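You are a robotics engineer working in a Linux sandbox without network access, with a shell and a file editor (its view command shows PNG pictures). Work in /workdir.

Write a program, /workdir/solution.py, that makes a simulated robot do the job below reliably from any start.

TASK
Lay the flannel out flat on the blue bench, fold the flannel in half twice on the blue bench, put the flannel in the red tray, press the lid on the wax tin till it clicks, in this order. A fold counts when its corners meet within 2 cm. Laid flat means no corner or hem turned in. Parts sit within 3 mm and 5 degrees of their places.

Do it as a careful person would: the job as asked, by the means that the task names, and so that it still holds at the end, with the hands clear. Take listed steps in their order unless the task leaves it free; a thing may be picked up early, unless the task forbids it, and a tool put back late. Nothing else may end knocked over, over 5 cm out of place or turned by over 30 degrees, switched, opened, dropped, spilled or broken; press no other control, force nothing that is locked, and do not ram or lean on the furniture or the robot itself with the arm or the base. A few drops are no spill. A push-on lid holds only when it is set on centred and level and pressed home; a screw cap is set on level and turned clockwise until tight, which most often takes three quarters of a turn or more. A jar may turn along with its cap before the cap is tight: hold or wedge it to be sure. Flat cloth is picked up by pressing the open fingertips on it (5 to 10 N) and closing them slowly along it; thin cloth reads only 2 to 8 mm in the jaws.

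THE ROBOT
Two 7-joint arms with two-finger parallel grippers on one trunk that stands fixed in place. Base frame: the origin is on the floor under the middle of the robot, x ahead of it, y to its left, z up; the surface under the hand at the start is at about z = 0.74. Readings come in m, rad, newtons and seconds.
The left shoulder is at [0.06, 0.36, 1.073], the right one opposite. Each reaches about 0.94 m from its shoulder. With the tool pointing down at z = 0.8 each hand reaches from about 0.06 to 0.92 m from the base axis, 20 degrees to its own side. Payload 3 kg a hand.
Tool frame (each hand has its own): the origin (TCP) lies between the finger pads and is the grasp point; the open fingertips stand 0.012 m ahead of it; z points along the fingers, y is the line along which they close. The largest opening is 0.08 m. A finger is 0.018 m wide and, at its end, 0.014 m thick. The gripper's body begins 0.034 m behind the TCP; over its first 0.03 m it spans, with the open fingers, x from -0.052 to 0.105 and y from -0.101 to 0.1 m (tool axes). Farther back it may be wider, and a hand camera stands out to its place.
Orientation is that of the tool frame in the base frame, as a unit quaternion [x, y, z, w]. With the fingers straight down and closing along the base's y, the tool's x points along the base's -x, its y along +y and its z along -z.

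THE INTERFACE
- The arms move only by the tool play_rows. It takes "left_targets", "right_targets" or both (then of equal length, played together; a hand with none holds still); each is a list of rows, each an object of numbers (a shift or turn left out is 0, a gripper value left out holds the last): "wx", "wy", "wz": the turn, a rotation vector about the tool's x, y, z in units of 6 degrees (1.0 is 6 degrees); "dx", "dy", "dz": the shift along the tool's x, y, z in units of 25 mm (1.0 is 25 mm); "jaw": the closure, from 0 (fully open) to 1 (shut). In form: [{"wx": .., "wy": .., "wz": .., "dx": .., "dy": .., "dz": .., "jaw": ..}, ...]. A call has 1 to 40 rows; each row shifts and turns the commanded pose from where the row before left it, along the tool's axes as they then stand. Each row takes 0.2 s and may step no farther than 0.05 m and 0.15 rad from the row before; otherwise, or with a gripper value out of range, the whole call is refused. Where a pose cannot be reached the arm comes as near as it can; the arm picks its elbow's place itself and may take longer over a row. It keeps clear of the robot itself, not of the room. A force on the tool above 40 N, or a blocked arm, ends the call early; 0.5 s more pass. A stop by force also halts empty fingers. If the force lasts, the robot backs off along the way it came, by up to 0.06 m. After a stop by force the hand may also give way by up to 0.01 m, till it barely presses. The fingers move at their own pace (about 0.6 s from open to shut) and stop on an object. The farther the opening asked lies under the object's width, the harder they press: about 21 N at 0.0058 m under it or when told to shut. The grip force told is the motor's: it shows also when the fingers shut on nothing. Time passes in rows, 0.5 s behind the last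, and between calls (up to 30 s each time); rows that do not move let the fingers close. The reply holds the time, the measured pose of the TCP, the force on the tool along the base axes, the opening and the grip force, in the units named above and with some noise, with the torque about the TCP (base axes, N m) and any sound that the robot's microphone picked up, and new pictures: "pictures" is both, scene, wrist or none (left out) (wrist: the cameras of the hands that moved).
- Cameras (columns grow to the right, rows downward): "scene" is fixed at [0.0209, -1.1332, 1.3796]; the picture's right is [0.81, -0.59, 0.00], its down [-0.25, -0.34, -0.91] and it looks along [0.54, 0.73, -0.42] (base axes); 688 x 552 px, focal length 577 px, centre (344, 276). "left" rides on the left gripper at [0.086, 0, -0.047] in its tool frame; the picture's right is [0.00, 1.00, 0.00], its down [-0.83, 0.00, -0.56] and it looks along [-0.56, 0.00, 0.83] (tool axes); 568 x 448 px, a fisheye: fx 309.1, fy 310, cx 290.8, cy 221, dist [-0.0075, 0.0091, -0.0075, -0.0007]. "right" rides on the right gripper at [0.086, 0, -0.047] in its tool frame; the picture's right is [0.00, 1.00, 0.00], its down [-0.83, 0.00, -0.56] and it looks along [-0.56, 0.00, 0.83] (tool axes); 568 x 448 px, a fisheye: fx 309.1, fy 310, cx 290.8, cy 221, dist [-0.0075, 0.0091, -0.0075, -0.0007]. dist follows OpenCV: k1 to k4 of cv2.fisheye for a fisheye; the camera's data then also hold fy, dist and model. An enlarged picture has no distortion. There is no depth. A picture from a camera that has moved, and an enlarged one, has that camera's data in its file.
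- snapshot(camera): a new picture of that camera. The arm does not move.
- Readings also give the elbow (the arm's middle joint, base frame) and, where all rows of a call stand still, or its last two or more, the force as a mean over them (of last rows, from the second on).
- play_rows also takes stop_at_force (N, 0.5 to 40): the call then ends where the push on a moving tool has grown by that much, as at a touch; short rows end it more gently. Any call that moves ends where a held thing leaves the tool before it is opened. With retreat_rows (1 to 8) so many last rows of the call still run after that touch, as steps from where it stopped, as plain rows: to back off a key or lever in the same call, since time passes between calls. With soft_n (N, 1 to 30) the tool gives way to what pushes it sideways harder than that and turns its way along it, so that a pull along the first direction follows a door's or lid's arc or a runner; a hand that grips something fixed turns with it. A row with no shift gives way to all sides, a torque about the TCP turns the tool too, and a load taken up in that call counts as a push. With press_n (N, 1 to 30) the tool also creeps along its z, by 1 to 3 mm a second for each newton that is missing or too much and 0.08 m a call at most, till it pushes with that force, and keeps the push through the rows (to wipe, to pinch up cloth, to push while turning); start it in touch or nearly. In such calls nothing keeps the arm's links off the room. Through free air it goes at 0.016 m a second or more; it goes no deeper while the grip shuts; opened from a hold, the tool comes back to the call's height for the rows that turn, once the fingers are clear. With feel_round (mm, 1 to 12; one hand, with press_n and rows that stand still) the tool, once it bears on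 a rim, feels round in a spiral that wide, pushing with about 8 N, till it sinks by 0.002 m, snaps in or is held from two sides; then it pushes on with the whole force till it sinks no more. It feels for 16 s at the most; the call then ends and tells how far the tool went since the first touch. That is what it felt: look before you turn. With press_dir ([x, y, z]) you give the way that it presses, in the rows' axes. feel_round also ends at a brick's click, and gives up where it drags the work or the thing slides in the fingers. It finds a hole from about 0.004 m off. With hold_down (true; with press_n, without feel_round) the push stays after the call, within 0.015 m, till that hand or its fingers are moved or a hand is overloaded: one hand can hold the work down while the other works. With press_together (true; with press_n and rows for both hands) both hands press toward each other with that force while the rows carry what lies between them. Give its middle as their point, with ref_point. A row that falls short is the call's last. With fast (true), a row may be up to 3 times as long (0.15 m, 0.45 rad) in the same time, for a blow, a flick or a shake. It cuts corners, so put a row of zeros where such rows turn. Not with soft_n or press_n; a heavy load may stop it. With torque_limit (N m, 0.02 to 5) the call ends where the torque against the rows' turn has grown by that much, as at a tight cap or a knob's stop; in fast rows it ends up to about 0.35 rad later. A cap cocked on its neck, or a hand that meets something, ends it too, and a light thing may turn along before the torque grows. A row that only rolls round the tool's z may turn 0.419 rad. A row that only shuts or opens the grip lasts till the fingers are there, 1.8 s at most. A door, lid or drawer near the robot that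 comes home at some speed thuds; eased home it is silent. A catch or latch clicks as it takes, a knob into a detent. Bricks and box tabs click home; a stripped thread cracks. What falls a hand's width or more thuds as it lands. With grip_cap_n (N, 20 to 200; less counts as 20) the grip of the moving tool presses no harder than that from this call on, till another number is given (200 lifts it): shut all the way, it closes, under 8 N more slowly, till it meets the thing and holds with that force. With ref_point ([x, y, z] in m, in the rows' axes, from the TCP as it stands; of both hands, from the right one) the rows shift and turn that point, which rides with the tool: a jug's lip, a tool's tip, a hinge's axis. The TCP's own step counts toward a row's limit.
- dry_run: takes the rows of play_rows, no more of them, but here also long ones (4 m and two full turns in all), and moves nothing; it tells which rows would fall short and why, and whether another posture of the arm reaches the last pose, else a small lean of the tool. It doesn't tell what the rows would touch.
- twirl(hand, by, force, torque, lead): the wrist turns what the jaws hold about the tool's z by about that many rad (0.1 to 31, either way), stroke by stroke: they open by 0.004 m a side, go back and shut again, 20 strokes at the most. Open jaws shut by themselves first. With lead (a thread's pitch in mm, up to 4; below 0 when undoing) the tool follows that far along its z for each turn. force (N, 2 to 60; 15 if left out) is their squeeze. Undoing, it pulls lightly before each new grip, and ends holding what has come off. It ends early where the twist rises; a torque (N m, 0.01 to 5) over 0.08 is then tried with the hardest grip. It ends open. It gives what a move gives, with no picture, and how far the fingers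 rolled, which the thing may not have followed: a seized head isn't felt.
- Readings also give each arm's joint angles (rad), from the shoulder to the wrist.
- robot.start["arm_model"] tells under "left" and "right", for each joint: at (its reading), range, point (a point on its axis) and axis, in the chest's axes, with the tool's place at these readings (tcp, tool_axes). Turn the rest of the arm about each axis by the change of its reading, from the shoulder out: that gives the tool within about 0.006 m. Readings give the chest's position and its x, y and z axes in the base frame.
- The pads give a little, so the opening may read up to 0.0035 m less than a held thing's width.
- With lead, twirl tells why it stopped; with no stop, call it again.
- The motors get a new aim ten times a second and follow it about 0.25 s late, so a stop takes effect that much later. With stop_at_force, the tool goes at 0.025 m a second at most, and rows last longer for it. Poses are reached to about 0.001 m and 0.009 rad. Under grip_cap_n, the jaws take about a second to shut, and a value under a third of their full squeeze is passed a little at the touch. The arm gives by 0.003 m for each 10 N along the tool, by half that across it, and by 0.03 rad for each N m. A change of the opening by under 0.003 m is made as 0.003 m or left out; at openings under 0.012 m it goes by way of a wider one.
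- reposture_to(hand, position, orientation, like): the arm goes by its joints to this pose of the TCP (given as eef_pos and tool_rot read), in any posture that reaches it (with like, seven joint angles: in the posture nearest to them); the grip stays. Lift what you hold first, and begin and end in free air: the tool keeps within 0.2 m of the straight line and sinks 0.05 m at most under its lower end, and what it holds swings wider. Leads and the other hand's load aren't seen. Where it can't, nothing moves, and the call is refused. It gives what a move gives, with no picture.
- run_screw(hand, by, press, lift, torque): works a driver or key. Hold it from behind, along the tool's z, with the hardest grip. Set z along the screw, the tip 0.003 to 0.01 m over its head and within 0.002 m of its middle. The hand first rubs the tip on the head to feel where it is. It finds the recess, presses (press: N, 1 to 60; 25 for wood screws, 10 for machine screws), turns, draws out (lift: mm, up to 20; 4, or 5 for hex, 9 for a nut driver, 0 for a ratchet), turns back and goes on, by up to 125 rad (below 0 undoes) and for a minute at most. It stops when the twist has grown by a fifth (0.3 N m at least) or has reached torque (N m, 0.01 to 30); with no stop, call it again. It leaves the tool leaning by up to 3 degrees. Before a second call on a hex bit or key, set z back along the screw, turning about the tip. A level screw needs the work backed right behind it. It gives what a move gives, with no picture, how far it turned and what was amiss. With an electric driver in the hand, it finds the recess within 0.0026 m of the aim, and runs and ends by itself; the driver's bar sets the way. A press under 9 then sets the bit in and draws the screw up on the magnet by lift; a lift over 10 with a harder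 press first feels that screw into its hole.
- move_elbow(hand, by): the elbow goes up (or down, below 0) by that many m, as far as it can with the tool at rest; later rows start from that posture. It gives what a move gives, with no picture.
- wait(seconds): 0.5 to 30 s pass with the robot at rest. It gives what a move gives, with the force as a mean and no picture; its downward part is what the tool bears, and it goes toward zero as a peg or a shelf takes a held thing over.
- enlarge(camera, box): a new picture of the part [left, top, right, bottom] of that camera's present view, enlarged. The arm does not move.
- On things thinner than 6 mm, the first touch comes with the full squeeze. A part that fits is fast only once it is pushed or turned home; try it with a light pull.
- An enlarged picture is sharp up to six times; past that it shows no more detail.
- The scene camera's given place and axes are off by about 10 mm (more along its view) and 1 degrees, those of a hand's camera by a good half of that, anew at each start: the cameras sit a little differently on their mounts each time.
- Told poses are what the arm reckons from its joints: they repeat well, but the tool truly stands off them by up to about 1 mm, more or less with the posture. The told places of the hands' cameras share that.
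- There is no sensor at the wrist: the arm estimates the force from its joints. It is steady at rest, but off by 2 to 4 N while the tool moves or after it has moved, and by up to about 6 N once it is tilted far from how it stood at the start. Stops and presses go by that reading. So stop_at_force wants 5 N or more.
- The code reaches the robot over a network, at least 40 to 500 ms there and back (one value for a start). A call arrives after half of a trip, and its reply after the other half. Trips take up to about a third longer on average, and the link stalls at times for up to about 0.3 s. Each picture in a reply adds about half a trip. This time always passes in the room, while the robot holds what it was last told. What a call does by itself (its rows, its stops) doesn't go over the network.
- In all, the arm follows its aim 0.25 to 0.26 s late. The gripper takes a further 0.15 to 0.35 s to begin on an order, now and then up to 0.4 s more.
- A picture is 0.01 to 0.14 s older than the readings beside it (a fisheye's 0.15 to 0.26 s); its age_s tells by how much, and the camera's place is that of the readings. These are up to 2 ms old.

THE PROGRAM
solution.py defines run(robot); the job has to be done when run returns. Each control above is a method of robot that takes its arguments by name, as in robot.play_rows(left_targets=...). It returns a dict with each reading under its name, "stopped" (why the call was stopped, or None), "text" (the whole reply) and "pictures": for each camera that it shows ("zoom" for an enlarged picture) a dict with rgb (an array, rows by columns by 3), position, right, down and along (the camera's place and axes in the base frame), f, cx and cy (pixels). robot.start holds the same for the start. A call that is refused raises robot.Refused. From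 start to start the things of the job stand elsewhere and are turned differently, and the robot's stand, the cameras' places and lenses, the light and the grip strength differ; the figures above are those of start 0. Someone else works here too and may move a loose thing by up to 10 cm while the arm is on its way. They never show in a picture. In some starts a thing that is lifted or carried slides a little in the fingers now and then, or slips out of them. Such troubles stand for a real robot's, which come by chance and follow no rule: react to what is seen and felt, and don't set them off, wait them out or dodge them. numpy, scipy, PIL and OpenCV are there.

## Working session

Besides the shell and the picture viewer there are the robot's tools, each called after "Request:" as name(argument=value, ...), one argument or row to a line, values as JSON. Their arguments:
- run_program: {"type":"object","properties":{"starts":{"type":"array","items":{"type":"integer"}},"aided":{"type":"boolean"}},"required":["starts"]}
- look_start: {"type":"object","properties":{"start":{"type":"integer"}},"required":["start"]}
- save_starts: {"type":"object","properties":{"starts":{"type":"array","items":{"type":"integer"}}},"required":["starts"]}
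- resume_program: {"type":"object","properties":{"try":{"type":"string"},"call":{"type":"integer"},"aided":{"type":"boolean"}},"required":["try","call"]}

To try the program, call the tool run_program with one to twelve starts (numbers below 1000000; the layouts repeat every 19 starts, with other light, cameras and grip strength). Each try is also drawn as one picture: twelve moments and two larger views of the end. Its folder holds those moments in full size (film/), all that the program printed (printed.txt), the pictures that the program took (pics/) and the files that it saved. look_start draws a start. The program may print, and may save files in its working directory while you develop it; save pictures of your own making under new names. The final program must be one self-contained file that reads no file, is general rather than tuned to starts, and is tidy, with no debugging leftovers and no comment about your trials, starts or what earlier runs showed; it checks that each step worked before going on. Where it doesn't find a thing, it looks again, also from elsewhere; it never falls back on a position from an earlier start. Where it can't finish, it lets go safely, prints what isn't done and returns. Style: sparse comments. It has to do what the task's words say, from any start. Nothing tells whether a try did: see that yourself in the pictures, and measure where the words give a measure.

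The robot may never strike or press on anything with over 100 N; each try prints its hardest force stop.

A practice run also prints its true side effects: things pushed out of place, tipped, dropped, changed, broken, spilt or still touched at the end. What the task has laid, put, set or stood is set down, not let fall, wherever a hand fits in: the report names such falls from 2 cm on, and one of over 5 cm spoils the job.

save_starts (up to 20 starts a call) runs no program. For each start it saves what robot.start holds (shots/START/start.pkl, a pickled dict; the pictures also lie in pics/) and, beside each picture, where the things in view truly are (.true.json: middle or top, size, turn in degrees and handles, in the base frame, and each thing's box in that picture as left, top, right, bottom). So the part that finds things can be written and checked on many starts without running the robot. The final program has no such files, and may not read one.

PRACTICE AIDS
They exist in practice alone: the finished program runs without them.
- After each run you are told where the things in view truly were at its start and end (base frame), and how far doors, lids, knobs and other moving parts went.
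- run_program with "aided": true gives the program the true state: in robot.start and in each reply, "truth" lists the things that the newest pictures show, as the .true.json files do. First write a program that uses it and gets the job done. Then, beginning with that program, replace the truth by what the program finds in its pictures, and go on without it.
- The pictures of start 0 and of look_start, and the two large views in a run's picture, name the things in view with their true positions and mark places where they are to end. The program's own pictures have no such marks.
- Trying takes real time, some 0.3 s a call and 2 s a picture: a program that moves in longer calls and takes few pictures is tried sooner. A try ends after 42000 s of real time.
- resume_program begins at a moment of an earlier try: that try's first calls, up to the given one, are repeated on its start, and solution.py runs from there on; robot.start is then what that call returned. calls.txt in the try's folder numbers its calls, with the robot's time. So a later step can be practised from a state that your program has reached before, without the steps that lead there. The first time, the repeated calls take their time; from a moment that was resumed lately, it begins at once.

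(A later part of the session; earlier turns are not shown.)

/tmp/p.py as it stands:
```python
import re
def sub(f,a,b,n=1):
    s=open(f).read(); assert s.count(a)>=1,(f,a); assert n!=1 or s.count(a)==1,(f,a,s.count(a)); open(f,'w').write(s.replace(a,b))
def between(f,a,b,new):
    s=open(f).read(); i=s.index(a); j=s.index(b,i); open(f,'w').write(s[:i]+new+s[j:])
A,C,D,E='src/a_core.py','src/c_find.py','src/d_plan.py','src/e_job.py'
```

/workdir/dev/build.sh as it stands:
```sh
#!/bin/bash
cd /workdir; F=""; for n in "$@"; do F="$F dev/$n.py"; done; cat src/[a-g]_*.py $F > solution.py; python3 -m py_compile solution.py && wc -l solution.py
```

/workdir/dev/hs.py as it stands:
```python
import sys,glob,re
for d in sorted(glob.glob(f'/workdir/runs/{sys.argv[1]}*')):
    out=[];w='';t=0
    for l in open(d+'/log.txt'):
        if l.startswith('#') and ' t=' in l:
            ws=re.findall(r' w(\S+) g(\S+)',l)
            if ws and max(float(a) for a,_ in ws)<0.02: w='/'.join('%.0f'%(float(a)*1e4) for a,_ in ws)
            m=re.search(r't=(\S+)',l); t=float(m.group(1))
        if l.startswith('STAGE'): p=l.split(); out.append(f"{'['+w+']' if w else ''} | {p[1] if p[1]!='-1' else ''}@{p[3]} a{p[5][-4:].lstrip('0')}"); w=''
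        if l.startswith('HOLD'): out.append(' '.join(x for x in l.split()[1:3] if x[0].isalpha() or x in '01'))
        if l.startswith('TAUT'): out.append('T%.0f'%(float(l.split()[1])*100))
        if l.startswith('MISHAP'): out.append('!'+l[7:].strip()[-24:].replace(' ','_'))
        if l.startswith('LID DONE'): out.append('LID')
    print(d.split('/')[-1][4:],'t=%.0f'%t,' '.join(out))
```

```bash
cd /workdir; cat src/a_core.py src/g_run.py
```

```text
"""Spread a flannel, fold it twice, put it in the tray and press the lid on the wax tin."""
from contextlib import suppress
from functools import cached_property
from itertools import product

import cv2
import numpy as np
from scipy.ndimage import gaussian_filter1d, maximum_filter1d
from scipy.optimize import least_squares
from scipy.spatial.transform import Rotation
import time, pickle  # DBG
LOG = open('log.txt', 'a')  # DBG
def log(*a): print(*a, file=LOG, flush=True)  # DBG
np.set_printoptions(precision=4, suppress=True, linewidth=200, legacy='1.25')  # DBG

HANDS = ('left', 'right')
SIDE = {'left': 1, 'right': -1}
SHOULDER = {'left': np.array([0.06, 0.36, 1.073]), 'right': np.array([0.06, -0.36, 1.073])}

BENCH, BENCH_DEPTH = 0.74, 0.675
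TOUCH = BENCH + 0.014
HOVER, LOOK, HANG = 0.84, 1.08, 1.2
CLOTH = 0.33
PINCH, GATHER = 0.045, 0.021
TRAY_RIM, TRAY_FLOOR, TRAY_SIZE = 0.03, 0.004, 0.245
TIN_HEIGHT, TIN_RADIUS = 0.027, 0.026
LID_HEIGHT, LID_RADIUS, LID_RING = 0.012, 0.028, 0.019


class GiveUp(Exception):
    pass


class Mishap(Exception):
    """A step went wrong; the robot has to let go and look again."""


# ---------------------------------------------------------------- geometry

def norm(v):
    return np.linalg.norm(v, axis=-1)


def unit(v):
    v = np.asarray(v, float)
    return v / (norm(v)[..., None] + 1e-12)


def cross(a, b):
    return a[..., 0] * b[..., 1] - a[..., 1] * b[..., 0]


def heading(degrees):
    a = np.radians(degrees)
    return np.stack([np.cos(a), np.sin(a)], -1)


def bearing(v):
    return np.degrees(np.arctan2(v[..., 1], v[..., 0]))


def wrap(angle, period=360.0):
    return (angle + period / 2) % period - period / 2


def fit_line(points):
    """Middle, direction (from first to last) and scatter of points."""
    middle = points.mean(0)
    _, s, vt = np.linalg.svd(points - middle, full_matrices=False)
    return middle, vt[0] * np.sign(vt[0] @ (points[-1] - points[0])), s[1] / np.sqrt(len(points))


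def meet(a, b):
    return a[0] + a[1] * cross(b[0] - a[0], b[1]) / (cross(a[1], b[1]) + 1e-9)


def to_box(v, turn, size):
    """The signed distance to a rectangle from a point that lies v off its middle."""
    d = np.abs(v @ heading(np.array([turn, turn + 90])).T) - np.array(size) / 2
    return norm(np.maximum(d, 0)) + np.minimum(d.max(-1), 0)


def to_segment(p, a, b):
    t = np.clip(((p - a) * (b - a)).sum(-1) / (((b - a) ** 2).sum(-1) + 1e-12), 0, 1)
    return norm(p - a - t[..., None] * (b - a))


# ---------------------------------------------------------------- arms

def pose(xy, z, yaw, lean=0.0):
    """Fingers down, or leaning ahead; at yaw 0 they close along y with the camera on the robot's side."""
    return np.array([xy[0], xy[1], z, yaw, lean], float)


def attitude(p, splay):
    return Rotation.from_euler('YZY', [-p[4], p[3], 180 - splay], degrees=True)


def spare_reach(hand, xy, z, lean=0.0):
    """How much farther the wrist could go from the shoulder, or toward it."""
    pointing = np.array([np.sin(np.radians(lean)), 0, -np.cos(np.radians(lean))])
    v = np.concatenate([xy, np.full(xy.shape[:-1] + (1,), z)], -1) - 0.207 * pointing - SHOULDER[hand]
    along = v @ pointing
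    stretch = np.hypot(norm(v - along[..., None] * pointing) - 0.088, along)
    return np.minimum(0.715 - stretch, (stretch - 0.195) / 3)


def easy_yaw(hand, xy):
    """The yaw in the middle of the wrist's range."""
    return bearing(xy - SHOULDER[hand][:2]) - 45 * SIDE[hand]


def yaw_ok(hand, p):
    return abs(p[3] - easy_yaw(hand, p[:2])) <= 145


def leaning(hand, p, spare=0.015):
    """The pose, leaning as far as the arm needs to reach it; less is allowed near the bench."""
    leans = np.outer(np.arange(0, np.interp(p[2] - TOUCH, [0.01, 0.04, 0.13], [1, 21, 41]), 2), [1, -1]).ravel()
    return np.r_[p[:4], max(leans, key=lambda lean: min(spare_reach(hand, p[:2], p[2], lean), spare))]


def body_gap(a, b):
    """The gap between two grippers' bodies and cameras, seen from above."""
    def boxes(p):
        x, y = -heading(p[3]), heading(p[3] + 90)
        return [p[:2] + np.array([u * x + v * y for u in us for v in (-w, w)])
                for us, w in (((-0.052, 0.04), 0.102), ((0.0, 0.11), 0.04))]
    axes = heading(np.array([a[3], a[3] + 90, b[3], b[3] + 90])).T
    return min(np.maximum((p @ axes).min(0) - (q @ axes).max(0), (q @ axes).min(0) - (p @ axes).max(0)).max()
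               for p in boxes(a) for q in boxes(b))


def arm_gap(left, right):
    """The least distance from one hand to the other arm, seen from above; below 0 where the arms cross."""
    def beside(hand, shoulder, other):
        behind = ((other - hand) * unit(other - shoulder)).sum(-1)
        return to_segment(hand, shoulder, other) - 0.012 * np.clip(behind / 0.04, 0, 1)

    sl, sr = (SHOULDER[h][:2] for h in HANDS)
    gap = np.minimum(beside(left, sr, right), beside(right, sl, left))
    return np.where((cross(right - sr, left - sr) > 0) | (cross(left - sl, right - sl) < 0), gap, -gap)


class Pair:
    """Two hands as one frame: middle, turn (0: the left hand lies along +y), span and each hand's yaw in it."""

    def __init__(self, middle, turn, span, yaws):
        self.middle, self.turn, self.span, self.yaws = np.array(middle[:2], float), turn, span, np.array(yaws, float)

    @classmethod
    def of(cls, left, right):
        turn = wrap(bearing(left[:2] - right[:2]) - 90)
        return cls((left[:2] + right[:2]) / 2, turn, norm(left[:2] - right[:2]), [left[3] - turn, right[3] - turn])

    def but(self, **changes):
        return Pair(**{**vars(self), **changes})

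    def slack(self):
        """How much cloth the two pinches draw from between the hands."""
        return GATHER * np.abs(np.cos(np.radians(self.yaws))).sum()

    def gap(self):
        return body_gap(*self.at(0).values())

    def like(self, other):
        return all(norm(a[:2] - b[:2]) < 0.02 and abs(a[3] - b[3]) < 20 for a, b in zip(self.at(0).values(), other.at(0).values()))

    def toward(self, other, share):
        return Pair(**{k: v + (vars(other)[k] - v) * share for k, v in vars(self).items()})

    def at(self, z):
        return {h: pose(self.middle + SIDE[h] * self.span / 2 * heading(self.turn + 90), z, self.turn + yaw)
                for h, yaw in zip(HANDS, self.yaws)}

    def clear(self):
        left, right = self.at(0).values()
        return self.gap() > 0.01 and arm_gap(left[:2], right[:2]) > 0.128 and yaw_ok('left', left) and yaw_ok('right', right)

    def sweep(self, other, z, other_z):
        """Poses on the way to another pair."""
        turns = np.abs(other.turn - self.turn + np.r_[0, other.yaws - self.yaws])
        shifts = [norm(a[:3] - b[:3]) for a, b in zip(self.at(z).values(), other.at(other_z).values())]
        n = int(max(turns.max() / 8, max(shifts) / 0.043)) + 1
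        return [self.toward(other, k / n).at(z + (other_z - z) * k / n) for k in range(1, n + 1)]


class Arms:
    def __init__(self, robot):
        self.robot = robot
        self.state = dict(robot.start)
        self.clicked = False
        # Tilts both hands toward their cameras, which keeps the wrists apart over a narrow span.
        self.splay = 0.0
        self.count = 0  # DBG

    def call(self, name, **arguments):
        t = time.time()  # DBG
        try:
            reply = getattr(self.robot, name)(**arguments)
        except self.robot.Refused as refusal:
            log('REFUSED', name, refusal)  # DBG
            raise Mishap(f'a move was refused ({refusal})') from None
        self.state.update(reply)
        self.clicked |= any(sound in reply['text'] for sound in ('heard: snap', 'heard: click'))
        self.count += 1  # DBG
        s = self.state  # DBG
        log(f"#{self.count} {name} t={s['t']} real={time.time() - t:.1f} stop={str(reply.get('stopped'))[:150]}", *[f"{h[0]}:{self.pose(h)} F{s[h + '_contact_force']} w{s[h + '_grip_width']} g{s[h + '_gripper_force']}" for h in HANDS], *[np.round(s[h + '_joint angles'], 1) for h in HANDS if reply['pictures'] or name == 'reposture_to'])  # DBG
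        max(s[h + '_contact_force'][2] for h in HANDS) > 3.5 and min(self.place(h)[2] for h in HANDS) < 0.775 and log('    TORQUE', *[s[h + '_ft_torque'] for h in HANDS])  # DBG
        [log('    TRUE', o['own_corners'], o['lies_open'], o['top_z']) for o in reply.get('truth') or [] if o['name'] == 'flannel' and reply['pictures']]  # DBG
        [log('    TEXT', l[:300]) for l in reply['text'].splitlines() if any(w in l for w in ('sound', 'click', 'thud', 'heard', 'felt', 'short', 'slid'))]  # DBG
        self.truth = {**getattr(self, 'truth', {}), **{o['name']: o for o in reply.get('truth') or []}}  # DBG
        return reply

    def place(self, hand):
        return np.array(self.state[hand + '_eef_pos'], float)

    def rotation(self, hand):
        return Rotation.from_quat(self.state[hand + '_tool_rot'])

    def width(self, hand):
        return self.state[hand + '_grip_width']

    def force(self, hand):
        return np.array(self.state[hand + '_contact_force'], float)

    def pose(self, hand):
        upright = self.rotation(hand) * Rotation.from_euler('y', self.splay, degrees=True)
        pointing = upright.apply([0, 0, 1])
        lean = np.degrees(np.arctan2(pointing[0], -pointing[2]))
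        closing = (Rotation.from_euler('y', lean, degrees=True) * upright).apply([0, 1, 0])
        easy = easy_yaw(hand, self.place(hand)[:2])
        return np.r_[self.place(hand), wrap(bearing(closing) - 90 - easy) + easy, lean]

    def above(self, hand, z):
        """The hand's pose, raised to z if it is lower."""
        p = self.pose(hand)
        return np.r_[p[:2], max(p[2], z), p[3:]]

    def pair(self):
        return Pair.of(*map(self.pose, HANDS))

    def height(self):
        return np.mean([self.place(h)[2] for h in HANDS])

    def rows(self, path, step=0.047, twist=8.3):
        """Rows for each hand along a list of {hand: pose}."""
        last = {h: self.pose(h) for h in path[0]}
        at = {h: (self.place(h), self.rotation(h)) for h in last}
        rows = {h: [] for h in last}
        for goal in path:
            n = max(max(norm(goal[h][:3] - last[h][:3]) / step, norm(goal[h][3:] - last[h][3:]) / twist) for h in last)
            n = max(1, int(np.ceil(n)))
            for h in last:
                for k in range(1, n + 1):
                    p = last[h] + (goal[h] - last[h]) * k / n
                    back = at[h][1].inv()
                    shift = back.apply(p[:3] - at[h][0]) / 0.025
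                    turn = (back * attitude(p, self.splay)).as_rotvec(degrees=True) / 6
                    turn *= min(1, 1.03 * twist / 6 / (norm(turn) + 1e-9))
                    rows[h].append(dict(zip(('dx', 'dy', 'dz', 'wx', 'wy', 'wz'), map(float, (*shift, *turn)))))
                    at[h] = (p[:3], at[h][1] * Rotation.from_rotvec(turn * 6, degrees=True))
            last = goal
        return rows

    def play(self, rows, pictures=None, **options):
        n = len(next(iter(rows.values())))
        for first in range(0, n, 40):
            if pictures and first + 40 >= n:
                options['pictures'] = pictures
            reply = self.call('play_rows', **{h + '_targets': r[first:first + 40] for h, r in rows.items()}, **options)
            if reply['stopped']:
                break
        return reply

    def move(self, *path, step=0.047, opening=None, rest=0, spare=0.015, **options):
        """Goes along a list of {hand: pose}; the reply counts as stopped where the hands fell short."""
        rows = self.rows([{h: leaning(h, p, spare) for h, p in goal.items()} for goal in path], step)
        for r in rows.values():
            r += [dict(dx=0.0) for _ in range(rest)]
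            if opening is not None:
                r[0]['jaw'] = closure(opening)
        reply = self.play(rows, **options)
        if not reply['stopped'] and max(norm(self.place(h) - p[:3]) for h, p in path[-1].items()) > 0.015:
            reply = {**reply, 'stopped': 'an arm fell short'}
        return reply

    def can(self, *path):
        """Whether the arms would get along a path."""
        path = path[::-(len(path) // 36 + 1)][::-1]
        rows = self.rows([{h: leaning(h, p) for h, p in goal.items()} for goal in path], 1.0, 170)
        reply = self.robot.dry_run(**{h + '_targets': r for h, r in rows.items()})
        self.count += 1  # DBG
        log(f'#{self.count} dry', len(path), reply['text'][:230].replace('\n', ' | '))  # DBG
        return 'fall short' not in reply['text']

    def elbows_out(self):
        """Turns the shoulders outward, which keeps the forearms apart; the hands stay where they are."""
        for hand in HANDS:
            angles = np.array(self.state[hand + '_joint angles'], float)
            turn = -SIDE[hand] * np.radians(bearing(self.place(hand) - SHOULDER[hand])) - 0.8 - angles[0]
            if abs(turn) > 0.3:
                with suppress(Mishap):
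                    self.call('reposture_to', hand=hand, like=(angles + [turn, 0, -turn, 0, 0, 0, 0]).tolist(),
                              position=self.place(hand).tolist(), orientation=self.rotation(hand).as_quat().tolist())

    def part(self):
        """Moves the hands away from each other, one at a time, the one that reaches farther first."""
        for hand in sorted(HANDS, key=lambda h: -norm(self.place(h) - SHOULDER[h])):
            outward = heading(bearing(self.place(hand) - SHOULDER[hand]) + 100 * SIDE[hand])
            self.move({hand: self.pose(hand) + np.r_[0.04 * outward, 0.03, 0, 0]})

    def stay(self, hands, rows, **options):
        return self.play({h: [dict(dx=0.0)] * rows for h in hands}, **options)

    def jaws(self, hands, opening, **options):
        return self.play({h: [dict(jaw=closure(opening))] for h in hands}, **options)

    def jaws_beside(self, hands, opening, side, step=0.005, scoop=0.0):
        """Opens or shuts the jaws while the finger on one side stays where it is; scoop tilts the other one up."""
        n = int(max(abs(opening - self.width(h)) for h in hands) / step) + 1
        rows, tilt = {}, np.radians(scoop)
        for h in hands:
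            sign, width = np.sign(self.rotation(h).apply([0, 1, 0])[:2] @ side), self.width(h)
            shift = np.array([sign * ((width - max(opening, 0.004)) / 2 + 0.012 * tilt), -tilt * (width + opening) / 4]) / 0.025
            row = dict(zip(('dy', 'dz', 'wx'), map(float, np.r_[shift, sign * scoop / 6] / n)))
            first, *rest = map(closure, np.r_[np.linspace(width, opening, n + 1)[1:], opening])
            rows[h] = [dict(jaw=first)] + [dict(row, jaw=jaw) for jaw in rest]
        return self.play(rows, grip_cap_n=200)

    def slide(self, places, force):
        """Slides pressed fingertips to new places."""
        shifts = {h: np.r_[p[:2] - self.place(h)[:2], 0] for h, p in places.items()}
        n = int(max(map(norm, shifts.values())) / 0.005)
        if n:
            steps = {h: self.rotation(h).inv().apply(shift) / 0.025 / n for h, shift in shifts.items()}
            self.play({h: [dict(dx=float(d[0]), dy=float(d[1]))] * n for h, d in steps.items()}, press_n=force)


def closure(opening):
    return float(np.clip(1 - opening / 0.08, 0, 1))


def run(robot):
    cell = Cell(robot)
    job = None
    try:
        cell.begin()
        for kind in (Flannel, Lid):
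            job = kind(cell)
            job.do()
    except (GiveUp, Mishap) as trouble:
        print(f'Stopped: {trouble}. Not done: {", ".join(job.undone() if job else STEPS)}.')
        with suppress(GiveUp, Mishap):
            if job:
                job.let_go()
            cell.arms.move(*cell.route(cell.arms.pair(), LOOK))
    else:
        print('The flannel lies folded in the tray and the lid has clicked home.')
```

```bash
cd /workdir; dev/build.sh z4
```

```text
1883 solution.py
```

Request:
run_program(
  starts=[129,127,132,93,118,135,136,139,141,142,145,149],
  aided=true,
)

```text
start 129: the program ran to its end; ended at 585 s after 255 calls; force stops 0; side effects: none; picture: runs/065_start129/film.png
truly, at the start (base frame, m): flannel middle [0.553, -0.104, 0.761], its own corners [[0.562, -0.103, 0.741], [0.639, -0.179, 0.741], [0.566, -0.218, 0.741], [0.482, -0.028, 0.741]], 29% lying open; blue bench top [0.648, -0.2, 0.74], turned -90.0 degrees; red tray top [0.5, 0.23, 0.744], turned -90.0 degrees; wax tin middle [0.621, -0.433, 0.753], turned 10.0 degrees; wax tin lid middle [0.437, -0.407, 0.746], turned 22.0 degrees; red tray middle [0.5, 0.23, 0.755], turned -90.0 degrees
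truly, at the end (base frame, m): flannel middle [0.583, -0.116, 0.748], its own corners [[0.452, 0.043, 0.742], [0.531, -0.277, 0.741], [0.564, -0.271, 0.743], [0.612, -0.052, 0.758]], 49% lying open; blue bench top [0.648, -0.2, 0.74], turned -90.0 degrees; red tray top [0.5, 0.23, 0.744], turned -90.0 degrees; wax tin middle [0.621, -0.433, 0.753], turned 10.0 degrees; wax tin lid middle [0.437, -0.407, 0.746], turned 22.0 degrees; red tray middle [0.5, 0.23, 0.755], turned -90.0 degrees
Stopped: out of practice time. Not done: laying the flannel flat, the first fold, the second fold, putting it in the tray, pressing the lid on.

start 127: the program ran to its end; ended at 715 s after 300 calls; force stops 0; side effects: none; picture: runs/065_start127/film.png
truly, at the start (base frame, m): flannel middle [0.578, -0.205, 0.761], its own corners [[0.602, -0.215, 0.741], [0.683, -0.254, 0.741], [0.61, -0.3, 0.741], [0.438, -0.132, 0.741]], 33% lying open; blue bench top [0.748, -0.3, 0.74], turned -90.0 degrees; red tray top [0.6, 0.13, 0.744], turned -90.0 degrees; wax tin middle [0.632, -0.435, 0.753], turned 69.0 degrees; wax tin lid middle [0.747, -0.594, 0.746], turned -99.0 degrees; red tray middle [0.6, 0.13, 0.755], turned -90.0 degrees
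truly, at the end (base frame, m): flannel middle [0.544, -0.135, 0.744], its own corners [[0.465, -0.217, 0.743], [0.468, -0.218, 0.745], [0.48, -0.219, 0.741], [0.466, -0.214, 0.741]], 25% lying open; blue bench top [0.748, -0.3, 0.74], turned -90.0 degrees; red tray top [0.6, 0.13, 0.744], turned -90.0 degrees; wax tin middle [0.632, -0.435, 0.753], turned 69.0 degrees; wax tin lid middle [0.747, -0.594, 0.746], turned -99.0 degrees; red tray middle [0.6, 0.13, 0.755], turned -90.0 degrees
Stopped: out of practice time. Not done: putting it in the tray, pressing the lid on.

start 132: the program ran to its end; ended at 692 s after 332 calls; force stops 0; side effects: none; picture: runs/065_start132/film.png
truly, at the start (base frame, m): flannel middle [0.443, -0.053, 0.758], its own corners [[0.453, -0.06, 0.741], [0.526, -0.131, 0.741], [0.448, -0.165, 0.741], [0.34, 0.054, 0.741]], 33% lying open; blue bench top [0.598, -0.15, 0.74], turned -90.0 degrees; red tray top [0.45, 0.28, 0.744], turned -90.0 degrees; wax tin middle [0.374, -0.206, 0.753], turned 161.0 degrees; wax tin lid middle [0.389, -0.34, 0.746], turned 64.0 degrees; red tray middle [0.45, 0.28, 0.755], turned -90.0 degrees
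truly, at the end (base frame, m): flannel middle [0.417, -0.003, 0.744], its own corners [[0.351, -0.085, 0.741], [0.344, -0.082, 0.741], [0.341, -0.088, 0.744], [0.344, -0.085, 0.753]], 26% lying open; blue bench top [0.598, -0.15, 0.74], turned -90.0 degrees; red tray top [0.45, 0.28, 0.744], turned -90.0 degrees; wax tin middle [0.379, -0.212, 0.753], turned 155.0 degrees; wax tin lid middle [0.389, -0.34, 0.746], turned 64.0 degrees; red tray middle [0.45, 0.28, 0.755], turned -90.0 degrees
Stopped: out of practice time. Not done: putting it in the tray, pressing the lid on.

start 93: the program ran to its end; ended at 649 s after 290 calls; force stops 18, the hardest at 40 N; side effects: none; picture: runs/065_start93/film.png
truly, at the start (base frame, m): flannel middle [0.447, -0.098, 0.76], its own corners [[0.473, -0.087, 0.741], [0.549, -0.155, 0.741], [0.458, -0.193, 0.741], [0.312, -0.019, 0.741]], 34% lying open; blue bench top [0.598, -0.15, 0.74], turned -90.0 degrees; red tray top [0.45, 0.28, 0.744], turned -90.0 degrees; wax tin middle [0.416, -0.295, 0.753], turned 72.0 degrees; wax tin lid middle [0.515, -0.375, 0.746], turned -102.0 degrees; red tray middle [0.45, 0.28, 0.755], turned -90.0 degrees
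truly, at the end (base frame, m): flannel middle [0.444, -0.061, 0.745], its own corners [[0.388, -0.231, 0.741], [0.359, 0.098, 0.741], [0.356, 0.086, 0.742], [0.414, -0.226, 0.755]], 48% lying open; blue bench top [0.598, -0.15, 0.74], turned -90.0 degrees; red tray top [0.45, 0.28, 0.744], turned -90.0 degrees; wax tin middle [0.416, -0.295, 0.753], turned 72.0 degrees; wax tin lid middle [0.515, -0.375, 0.746], turned -102.0 degrees; red tray middle [0.45, 0.28, 0.755], turned -90.0 degrees
Stopped: out of practice time. Not done: laying the flannel flat, the first fold, the second fold, putting it in the tray, pressing the lid on.

start 118: the program ran to its end; ended at 559 s after 238 calls; force stops 0; side effects: none; picture: runs/065_start118/film.png
truly, at the start (base frame, m): flannel middle [0.476, -0.074, 0.761], its own corners [[0.494, -0.081, 0.741], [0.528, -0.174, 0.741], [0.436, -0.155, 0.741], [0.43, 0.077, 0.741]], 29% lying open; blue bench top [0.598, -0.2, 0.74], turned -90.0 degrees; red tray top [0.45, 0.23, 0.744], turned -90.0 degrees; wax tin middle [0.423, -0.297, 0.753], turned 60.0 degrees; wax tin lid middle [0.408, -0.439, 0.746], turned 87.0 degrees; red tray middle [0.45, 0.23, 0.755], turned -90.0 degrees
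truly, at the end (base frame, m): flannel middle [0.439, 0.225, 0.747], its own corners [[0.353, 0.15, 0.745], [0.362, 0.152, 0.745], [0.357, 0.151, 0.751], [0.351, 0.154, 0.747]], 27% lying open; blue bench top [0.598, -0.2, 0.74], turned -90.0 degrees; red tray top [0.45, 0.23, 0.744], turned -90.0 degrees; wax tin middle [0.423, -0.297, 0.753], turned 60.0 degrees; wax tin lid middle [0.408, -0.439, 0.746], turned 87.0 degrees; red tray middle [0.45, 0.23, 0.755], turned -90.0 degrees
Stopped: out of practice time. Not done: laying the flannel flat, the first fold, the second fold, putting it in the tray, pressing the lid on.

start 135: the program ran to its end; ended at 543 s after 237 calls; force stops 0; side effects: none; picture: runs/065_start135/film.png
truly, at the start (base frame, m): flannel middle [0.48, -0.119, 0.761], its own corners [[0.504, -0.107, 0.741], [0.604, -0.145, 0.741], [0.503, -0.225, 0.741], [0.367, -0.09, 0.741]], 30% lying open; blue bench top [0.648, -0.2, 0.74], turned -90.0 degrees; red tray top [0.5, 0.23, 0.744], turned -90.0 degrees; wax tin middle [0.388, -0.311, 0.753], turned 172.0 degrees; wax tin lid middle [0.512, -0.31, 0.746], turned -14.0 degrees; red tray middle [0.5, 0.23, 0.755], turned -90.0 degrees
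truly, at the end (base frame, m): flannel middle [0.427, -0.104, 0.749], its own corners [[0.291, -0.207, 0.737], [0.34, -0.223, 0.757], [0.56, -0.016, 0.751], [0.372, 0.062, 0.752]], 46% lying open; blue bench top [0.648, -0.2, 0.74], turned -90.0 degrees; red tray top [0.5, 0.23, 0.744], turned -90.0 degrees; wax tin middle [0.388, -0.311, 0.753], turned 172.0 degrees; wax tin lid middle [0.512, -0.31, 0.746], turned -14.0 degrees; red tray middle [0.5, 0.23, 0.755], turned -90.0 degrees
Stopped: out of practice time. Not done: laying the flannel flat, the first fold, the second fold, putting it in the tray, pressing the lid on.

start 136: the program ran to its end; ended at 547 s after 249 calls; force stops 0; side effects: none; picture: runs/065_start136/film.png
truly, at the start (base frame, m): flannel middle [0.6, -0.114, 0.759], its own corners [[0.605, -0.126, 0.743], [0.656, -0.209, 0.741], [0.565, -0.215, 0.741], [0.559, -0.031, 0.741]], 27% lying open; blue bench top [0.748, -0.25, 0.74], turned -90.0 degrees; red tray top [0.6, 0.18, 0.744], turned -90.0 degrees; wax tin middle [0.599, -0.466, 0.753], turned -139.0 degrees; wax tin lid middle [0.77, -0.459, 0.746], turned 63.0 degrees; red tray middle [0.6, 0.18, 0.755], turned -90.0 degrees
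truly, at the end (base frame, m): flannel middle [0.626, -0.161, 0.742], its own corners [[0.427, -0.033, 0.741], [0.749, 0.032, 0.741], [0.822, -0.293, 0.744], [0.525, -0.332, 0.741]], 99% lying open; blue bench top [0.748, -0.25, 0.74], turned -90.0 degrees; red tray top [0.6, 0.18, 0.744], turned -90.0 degrees; wax tin middle [0.599, -0.466, 0.753], turned -139.0 degrees; wax tin lid middle [0.77, -0.459, 0.746], turned 63.0 degrees; red tray middle [0.6, 0.18, 0.755], turned -90.0 degrees
Stopped: out of practice time. Not done: laying the flannel flat, the first fold, the second fold, putting it in the tray, pressing the lid on.

start 139: the program ran to its end; ended at 594 s after 252 calls; force stops 0; side effects: none; picture: runs/065_start139/film.png
truly, at the start (base frame, m): flannel middle [0.628, -0.106, 0.76], its own corners [[0.645, -0.104, 0.741], [0.734, -0.164, 0.741], [0.63, -0.211, 0.741], [0.507, -0.005, 0.741]], 31% lying open; blue bench top [0.697, -0.2, 0.74], turned -90.0 degrees; red tray top [0.55, 0.23, 0.744], turned -90.0 degrees; wax tin middle [0.466, -0.47, 0.753], turned -142.0 degrees; wax tin lid middle [0.48, -0.277, 0.746], turned -146.0 degrees; red tray middle [0.55, 0.23, 0.755], turned -90.0 degrees
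truly, at the end (base frame, m): flannel middle [0.542, -0.032, 0.752], its own corners [[0.386, -0.02, 0.741], [0.456, 0.033, 0.75], [0.561, -0.163, 0.753], [0.436, -0.12, 0.741]], 39% lying open; blue bench top [0.697, -0.2, 0.74], turned -90.0 degrees; red tray top [0.55, 0.23, 0.744], turned -90.0 degrees; wax tin middle [0.466, -0.47, 0.753], turned -142.0 degrees; wax tin lid middle [0.48, -0.277, 0.746], turned -146.0 degrees; red tray middle [0.55, 0.23, 0.755], turned -90.0 degrees
Stopped: out of practice time. Not done: laying the flannel flat, the first fold, the second fold, putting it in the tray, pressing the lid on.

start 141: the program ran to its end; ended at 545 s after 210 calls; force stops 0; side effects: none; picture: runs/065_start141/film.png
truly, at the start (base frame, m): flannel middle [0.601, -0.099, 0.759], its own corners [[0.611, -0.103, 0.741], [0.675, -0.198, 0.741], [0.549, -0.193, 0.741], [0.548, -0.012, 0.742]], 30% lying open; blue bench top [0.698, -0.2, 0.74], turned -90.0 degrees; red tray top [0.55, 0.23, 0.744], turned -90.0 degrees; wax tin middle [0.444, -0.372, 0.753], turned 120.0 degrees; wax tin lid middle [0.584, -0.392, 0.746], turned 40.0 degrees; red tray middle [0.55, 0.23, 0.755], turned -90.0 degrees
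truly, at the end (base frame, m): flannel middle [0.67, -0.076, 0.749], its own corners [[0.704, -0.241, 0.741], [0.503, -0.043, 0.741], [0.657, 0.068, 0.754], [0.695, -0.146, 0.741]], 50% lying open; blue bench top [0.698, -0.2, 0.74], turned -90.0 degrees; red tray top [0.55, 0.23, 0.744], turned -90.0 degrees; wax tin middle [0.444, -0.372, 0.753], turned 120.0 degrees; wax tin lid middle [0.584, -0.392, 0.746], turned 40.0 degrees; red tray middle [0.55, 0.23, 0.755], turned -90.0 degrees
Stopped: out of practice time. Not done: laying the flannel flat, the first fold, the second fold, putting it in the tray, pressing the lid on.

start 142: the program ran to its end; ended at 673 s after 304 calls; force stops 0; side effects: none; picture: runs/065_start142/film.png
truly, at the start (base frame, m): flannel middle [0.549, -0.141, 0.76], its own corners [[0.562, -0.15, 0.741], [0.617, -0.228, 0.741], [0.508, -0.247, 0.741], [0.524, -0.048, 0.741]], 26% lying open; blue bench top [0.698, -0.2, 0.74], turned -90.0 degrees; red tray top [0.55, 0.23, 0.744], turned -90.0 degrees; wax tin middle [0.66, -0.537, 0.753], turned -9.0 degrees; wax tin lid middle [0.49, -0.338, 0.746], turned 177.0 degrees; red tray middle [0.55, 0.23, 0.755], turned -90.0 degrees
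truly, at the end (base frame, m): flannel middle [0.53, 0.226, 0.748], its own corners [[0.448, 0.149, 0.747], [0.444, 0.154, 0.747], [0.448, 0.15, 0.753], [0.452, 0.153, 0.745]], 27% lying open; blue bench top [0.698, -0.2, 0.74], turned -90.0 degrees; red tray top [0.55, 0.23, 0.744], turned -90.0 degrees; wax tin middle [0.66, -0.537, 0.753], turned -9.0 degrees; wax tin lid middle [0.49, -0.338, 0.746], turned 177.0 degrees; red tray middle [0.55, 0.23, 0.755], turned -90.0 degrees
Stopped: out of practice time. Not done: laying the flannel flat, the first fold, the second fold, putting it in the tray, pressing the lid on.

start 145: the program ran to its end; ended at 701 s after 286 calls; force stops 0; side effects: none; picture: runs/065_start145/film.png
truly, at the start (base frame, m): flannel middle [0.57, -0.076, 0.76], its own corners [[0.592, -0.073, 0.742], [0.617, -0.178, 0.741], [0.541, -0.156, 0.741], [0.524, 0.058, 0.741]], 30% lying open; blue bench top [0.697, -0.2, 0.74], turned -90.0 degrees; red tray top [0.55, 0.23, 0.744], turned -90.0 degrees; wax tin middle [0.426, -0.402, 0.753], turned 91.0 degrees; wax tin lid middle [0.706, -0.28, 0.746], turned 51.0 degrees; red tray middle [0.55, 0.23, 0.755], turned -90.0 degrees
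truly, at the end (base frame, m): flannel middle [0.518, -0.118, 0.747], its own corners [[0.461, -0.265, 0.747], [0.433, 0.019, 0.741], [0.428, 0.004, 0.748], [0.456, -0.258, 0.75]], 42% lying open; blue bench top [0.697, -0.2, 0.74], turned -90.0 degrees; red tray top [0.55, 0.23, 0.744], turned -90.0 degrees; wax tin middle [0.426, -0.402, 0.753], turned 91.0 degrees; wax tin lid middle [0.706, -0.28, 0.746], turned 51.0 degrees; red tray middle [0.55, 0.23, 0.755], turned -90.0 degrees
Stopped: out of practice time. Not done: laying the flannel flat, the first fold, the second fold, putting it in the tray, pressing the lid on.

start 149: the program ran to its end; ended at 593 s after 261 calls; force stops 0; side effects: none; picture: runs/065_start149/film.png
truly, at the start (base frame, m): flannel middle [0.469, -0.176, 0.761], its own corners [[0.479, -0.16, 0.741], [0.59, -0.205, 0.741], [0.498, -0.27, 0.741], [0.3, -0.119, 0.741]], 33% lying open; blue bench top [0.648, -0.25, 0.74], turned -90.0 degrees; red tray top [0.5, 0.18, 0.744], turned -90.0 degrees; wax tin middle [0.443, -0.4, 0.753], turned 161.0 degrees; wax tin lid middle [0.553, -0.379, 0.746], turned -55.0 degrees; red tray middle [0.5, 0.18, 0.755], turned -90.0 degrees
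truly, at the end (base frame, m): flannel middle [0.504, -0.142, 0.743], its own corners [[0.382, -0.335, 0.741], [0.363, -0.047, 0.741], [0.638, 0.047, 0.741], [0.639, -0.27, 0.748]], 89% lying open; blue bench top [0.648, -0.25, 0.74], turned -90.0 degrees; red tray top [0.5, 0.18, 0.744], turned -90.0 degrees; wax tin middle [0.443, -0.4, 0.753], turned 161.0 degrees; wax tin lid middle [0.553, -0.38, 0.746], turned -54.0 degrees; red tray middle [0.5, 0.18, 0.755], turned -90.0 degrees
Stopped: out of practice time. Not done: laying the flannel flat, the first fold, the second fold, putting it in the tray, pressing the lid on.
```

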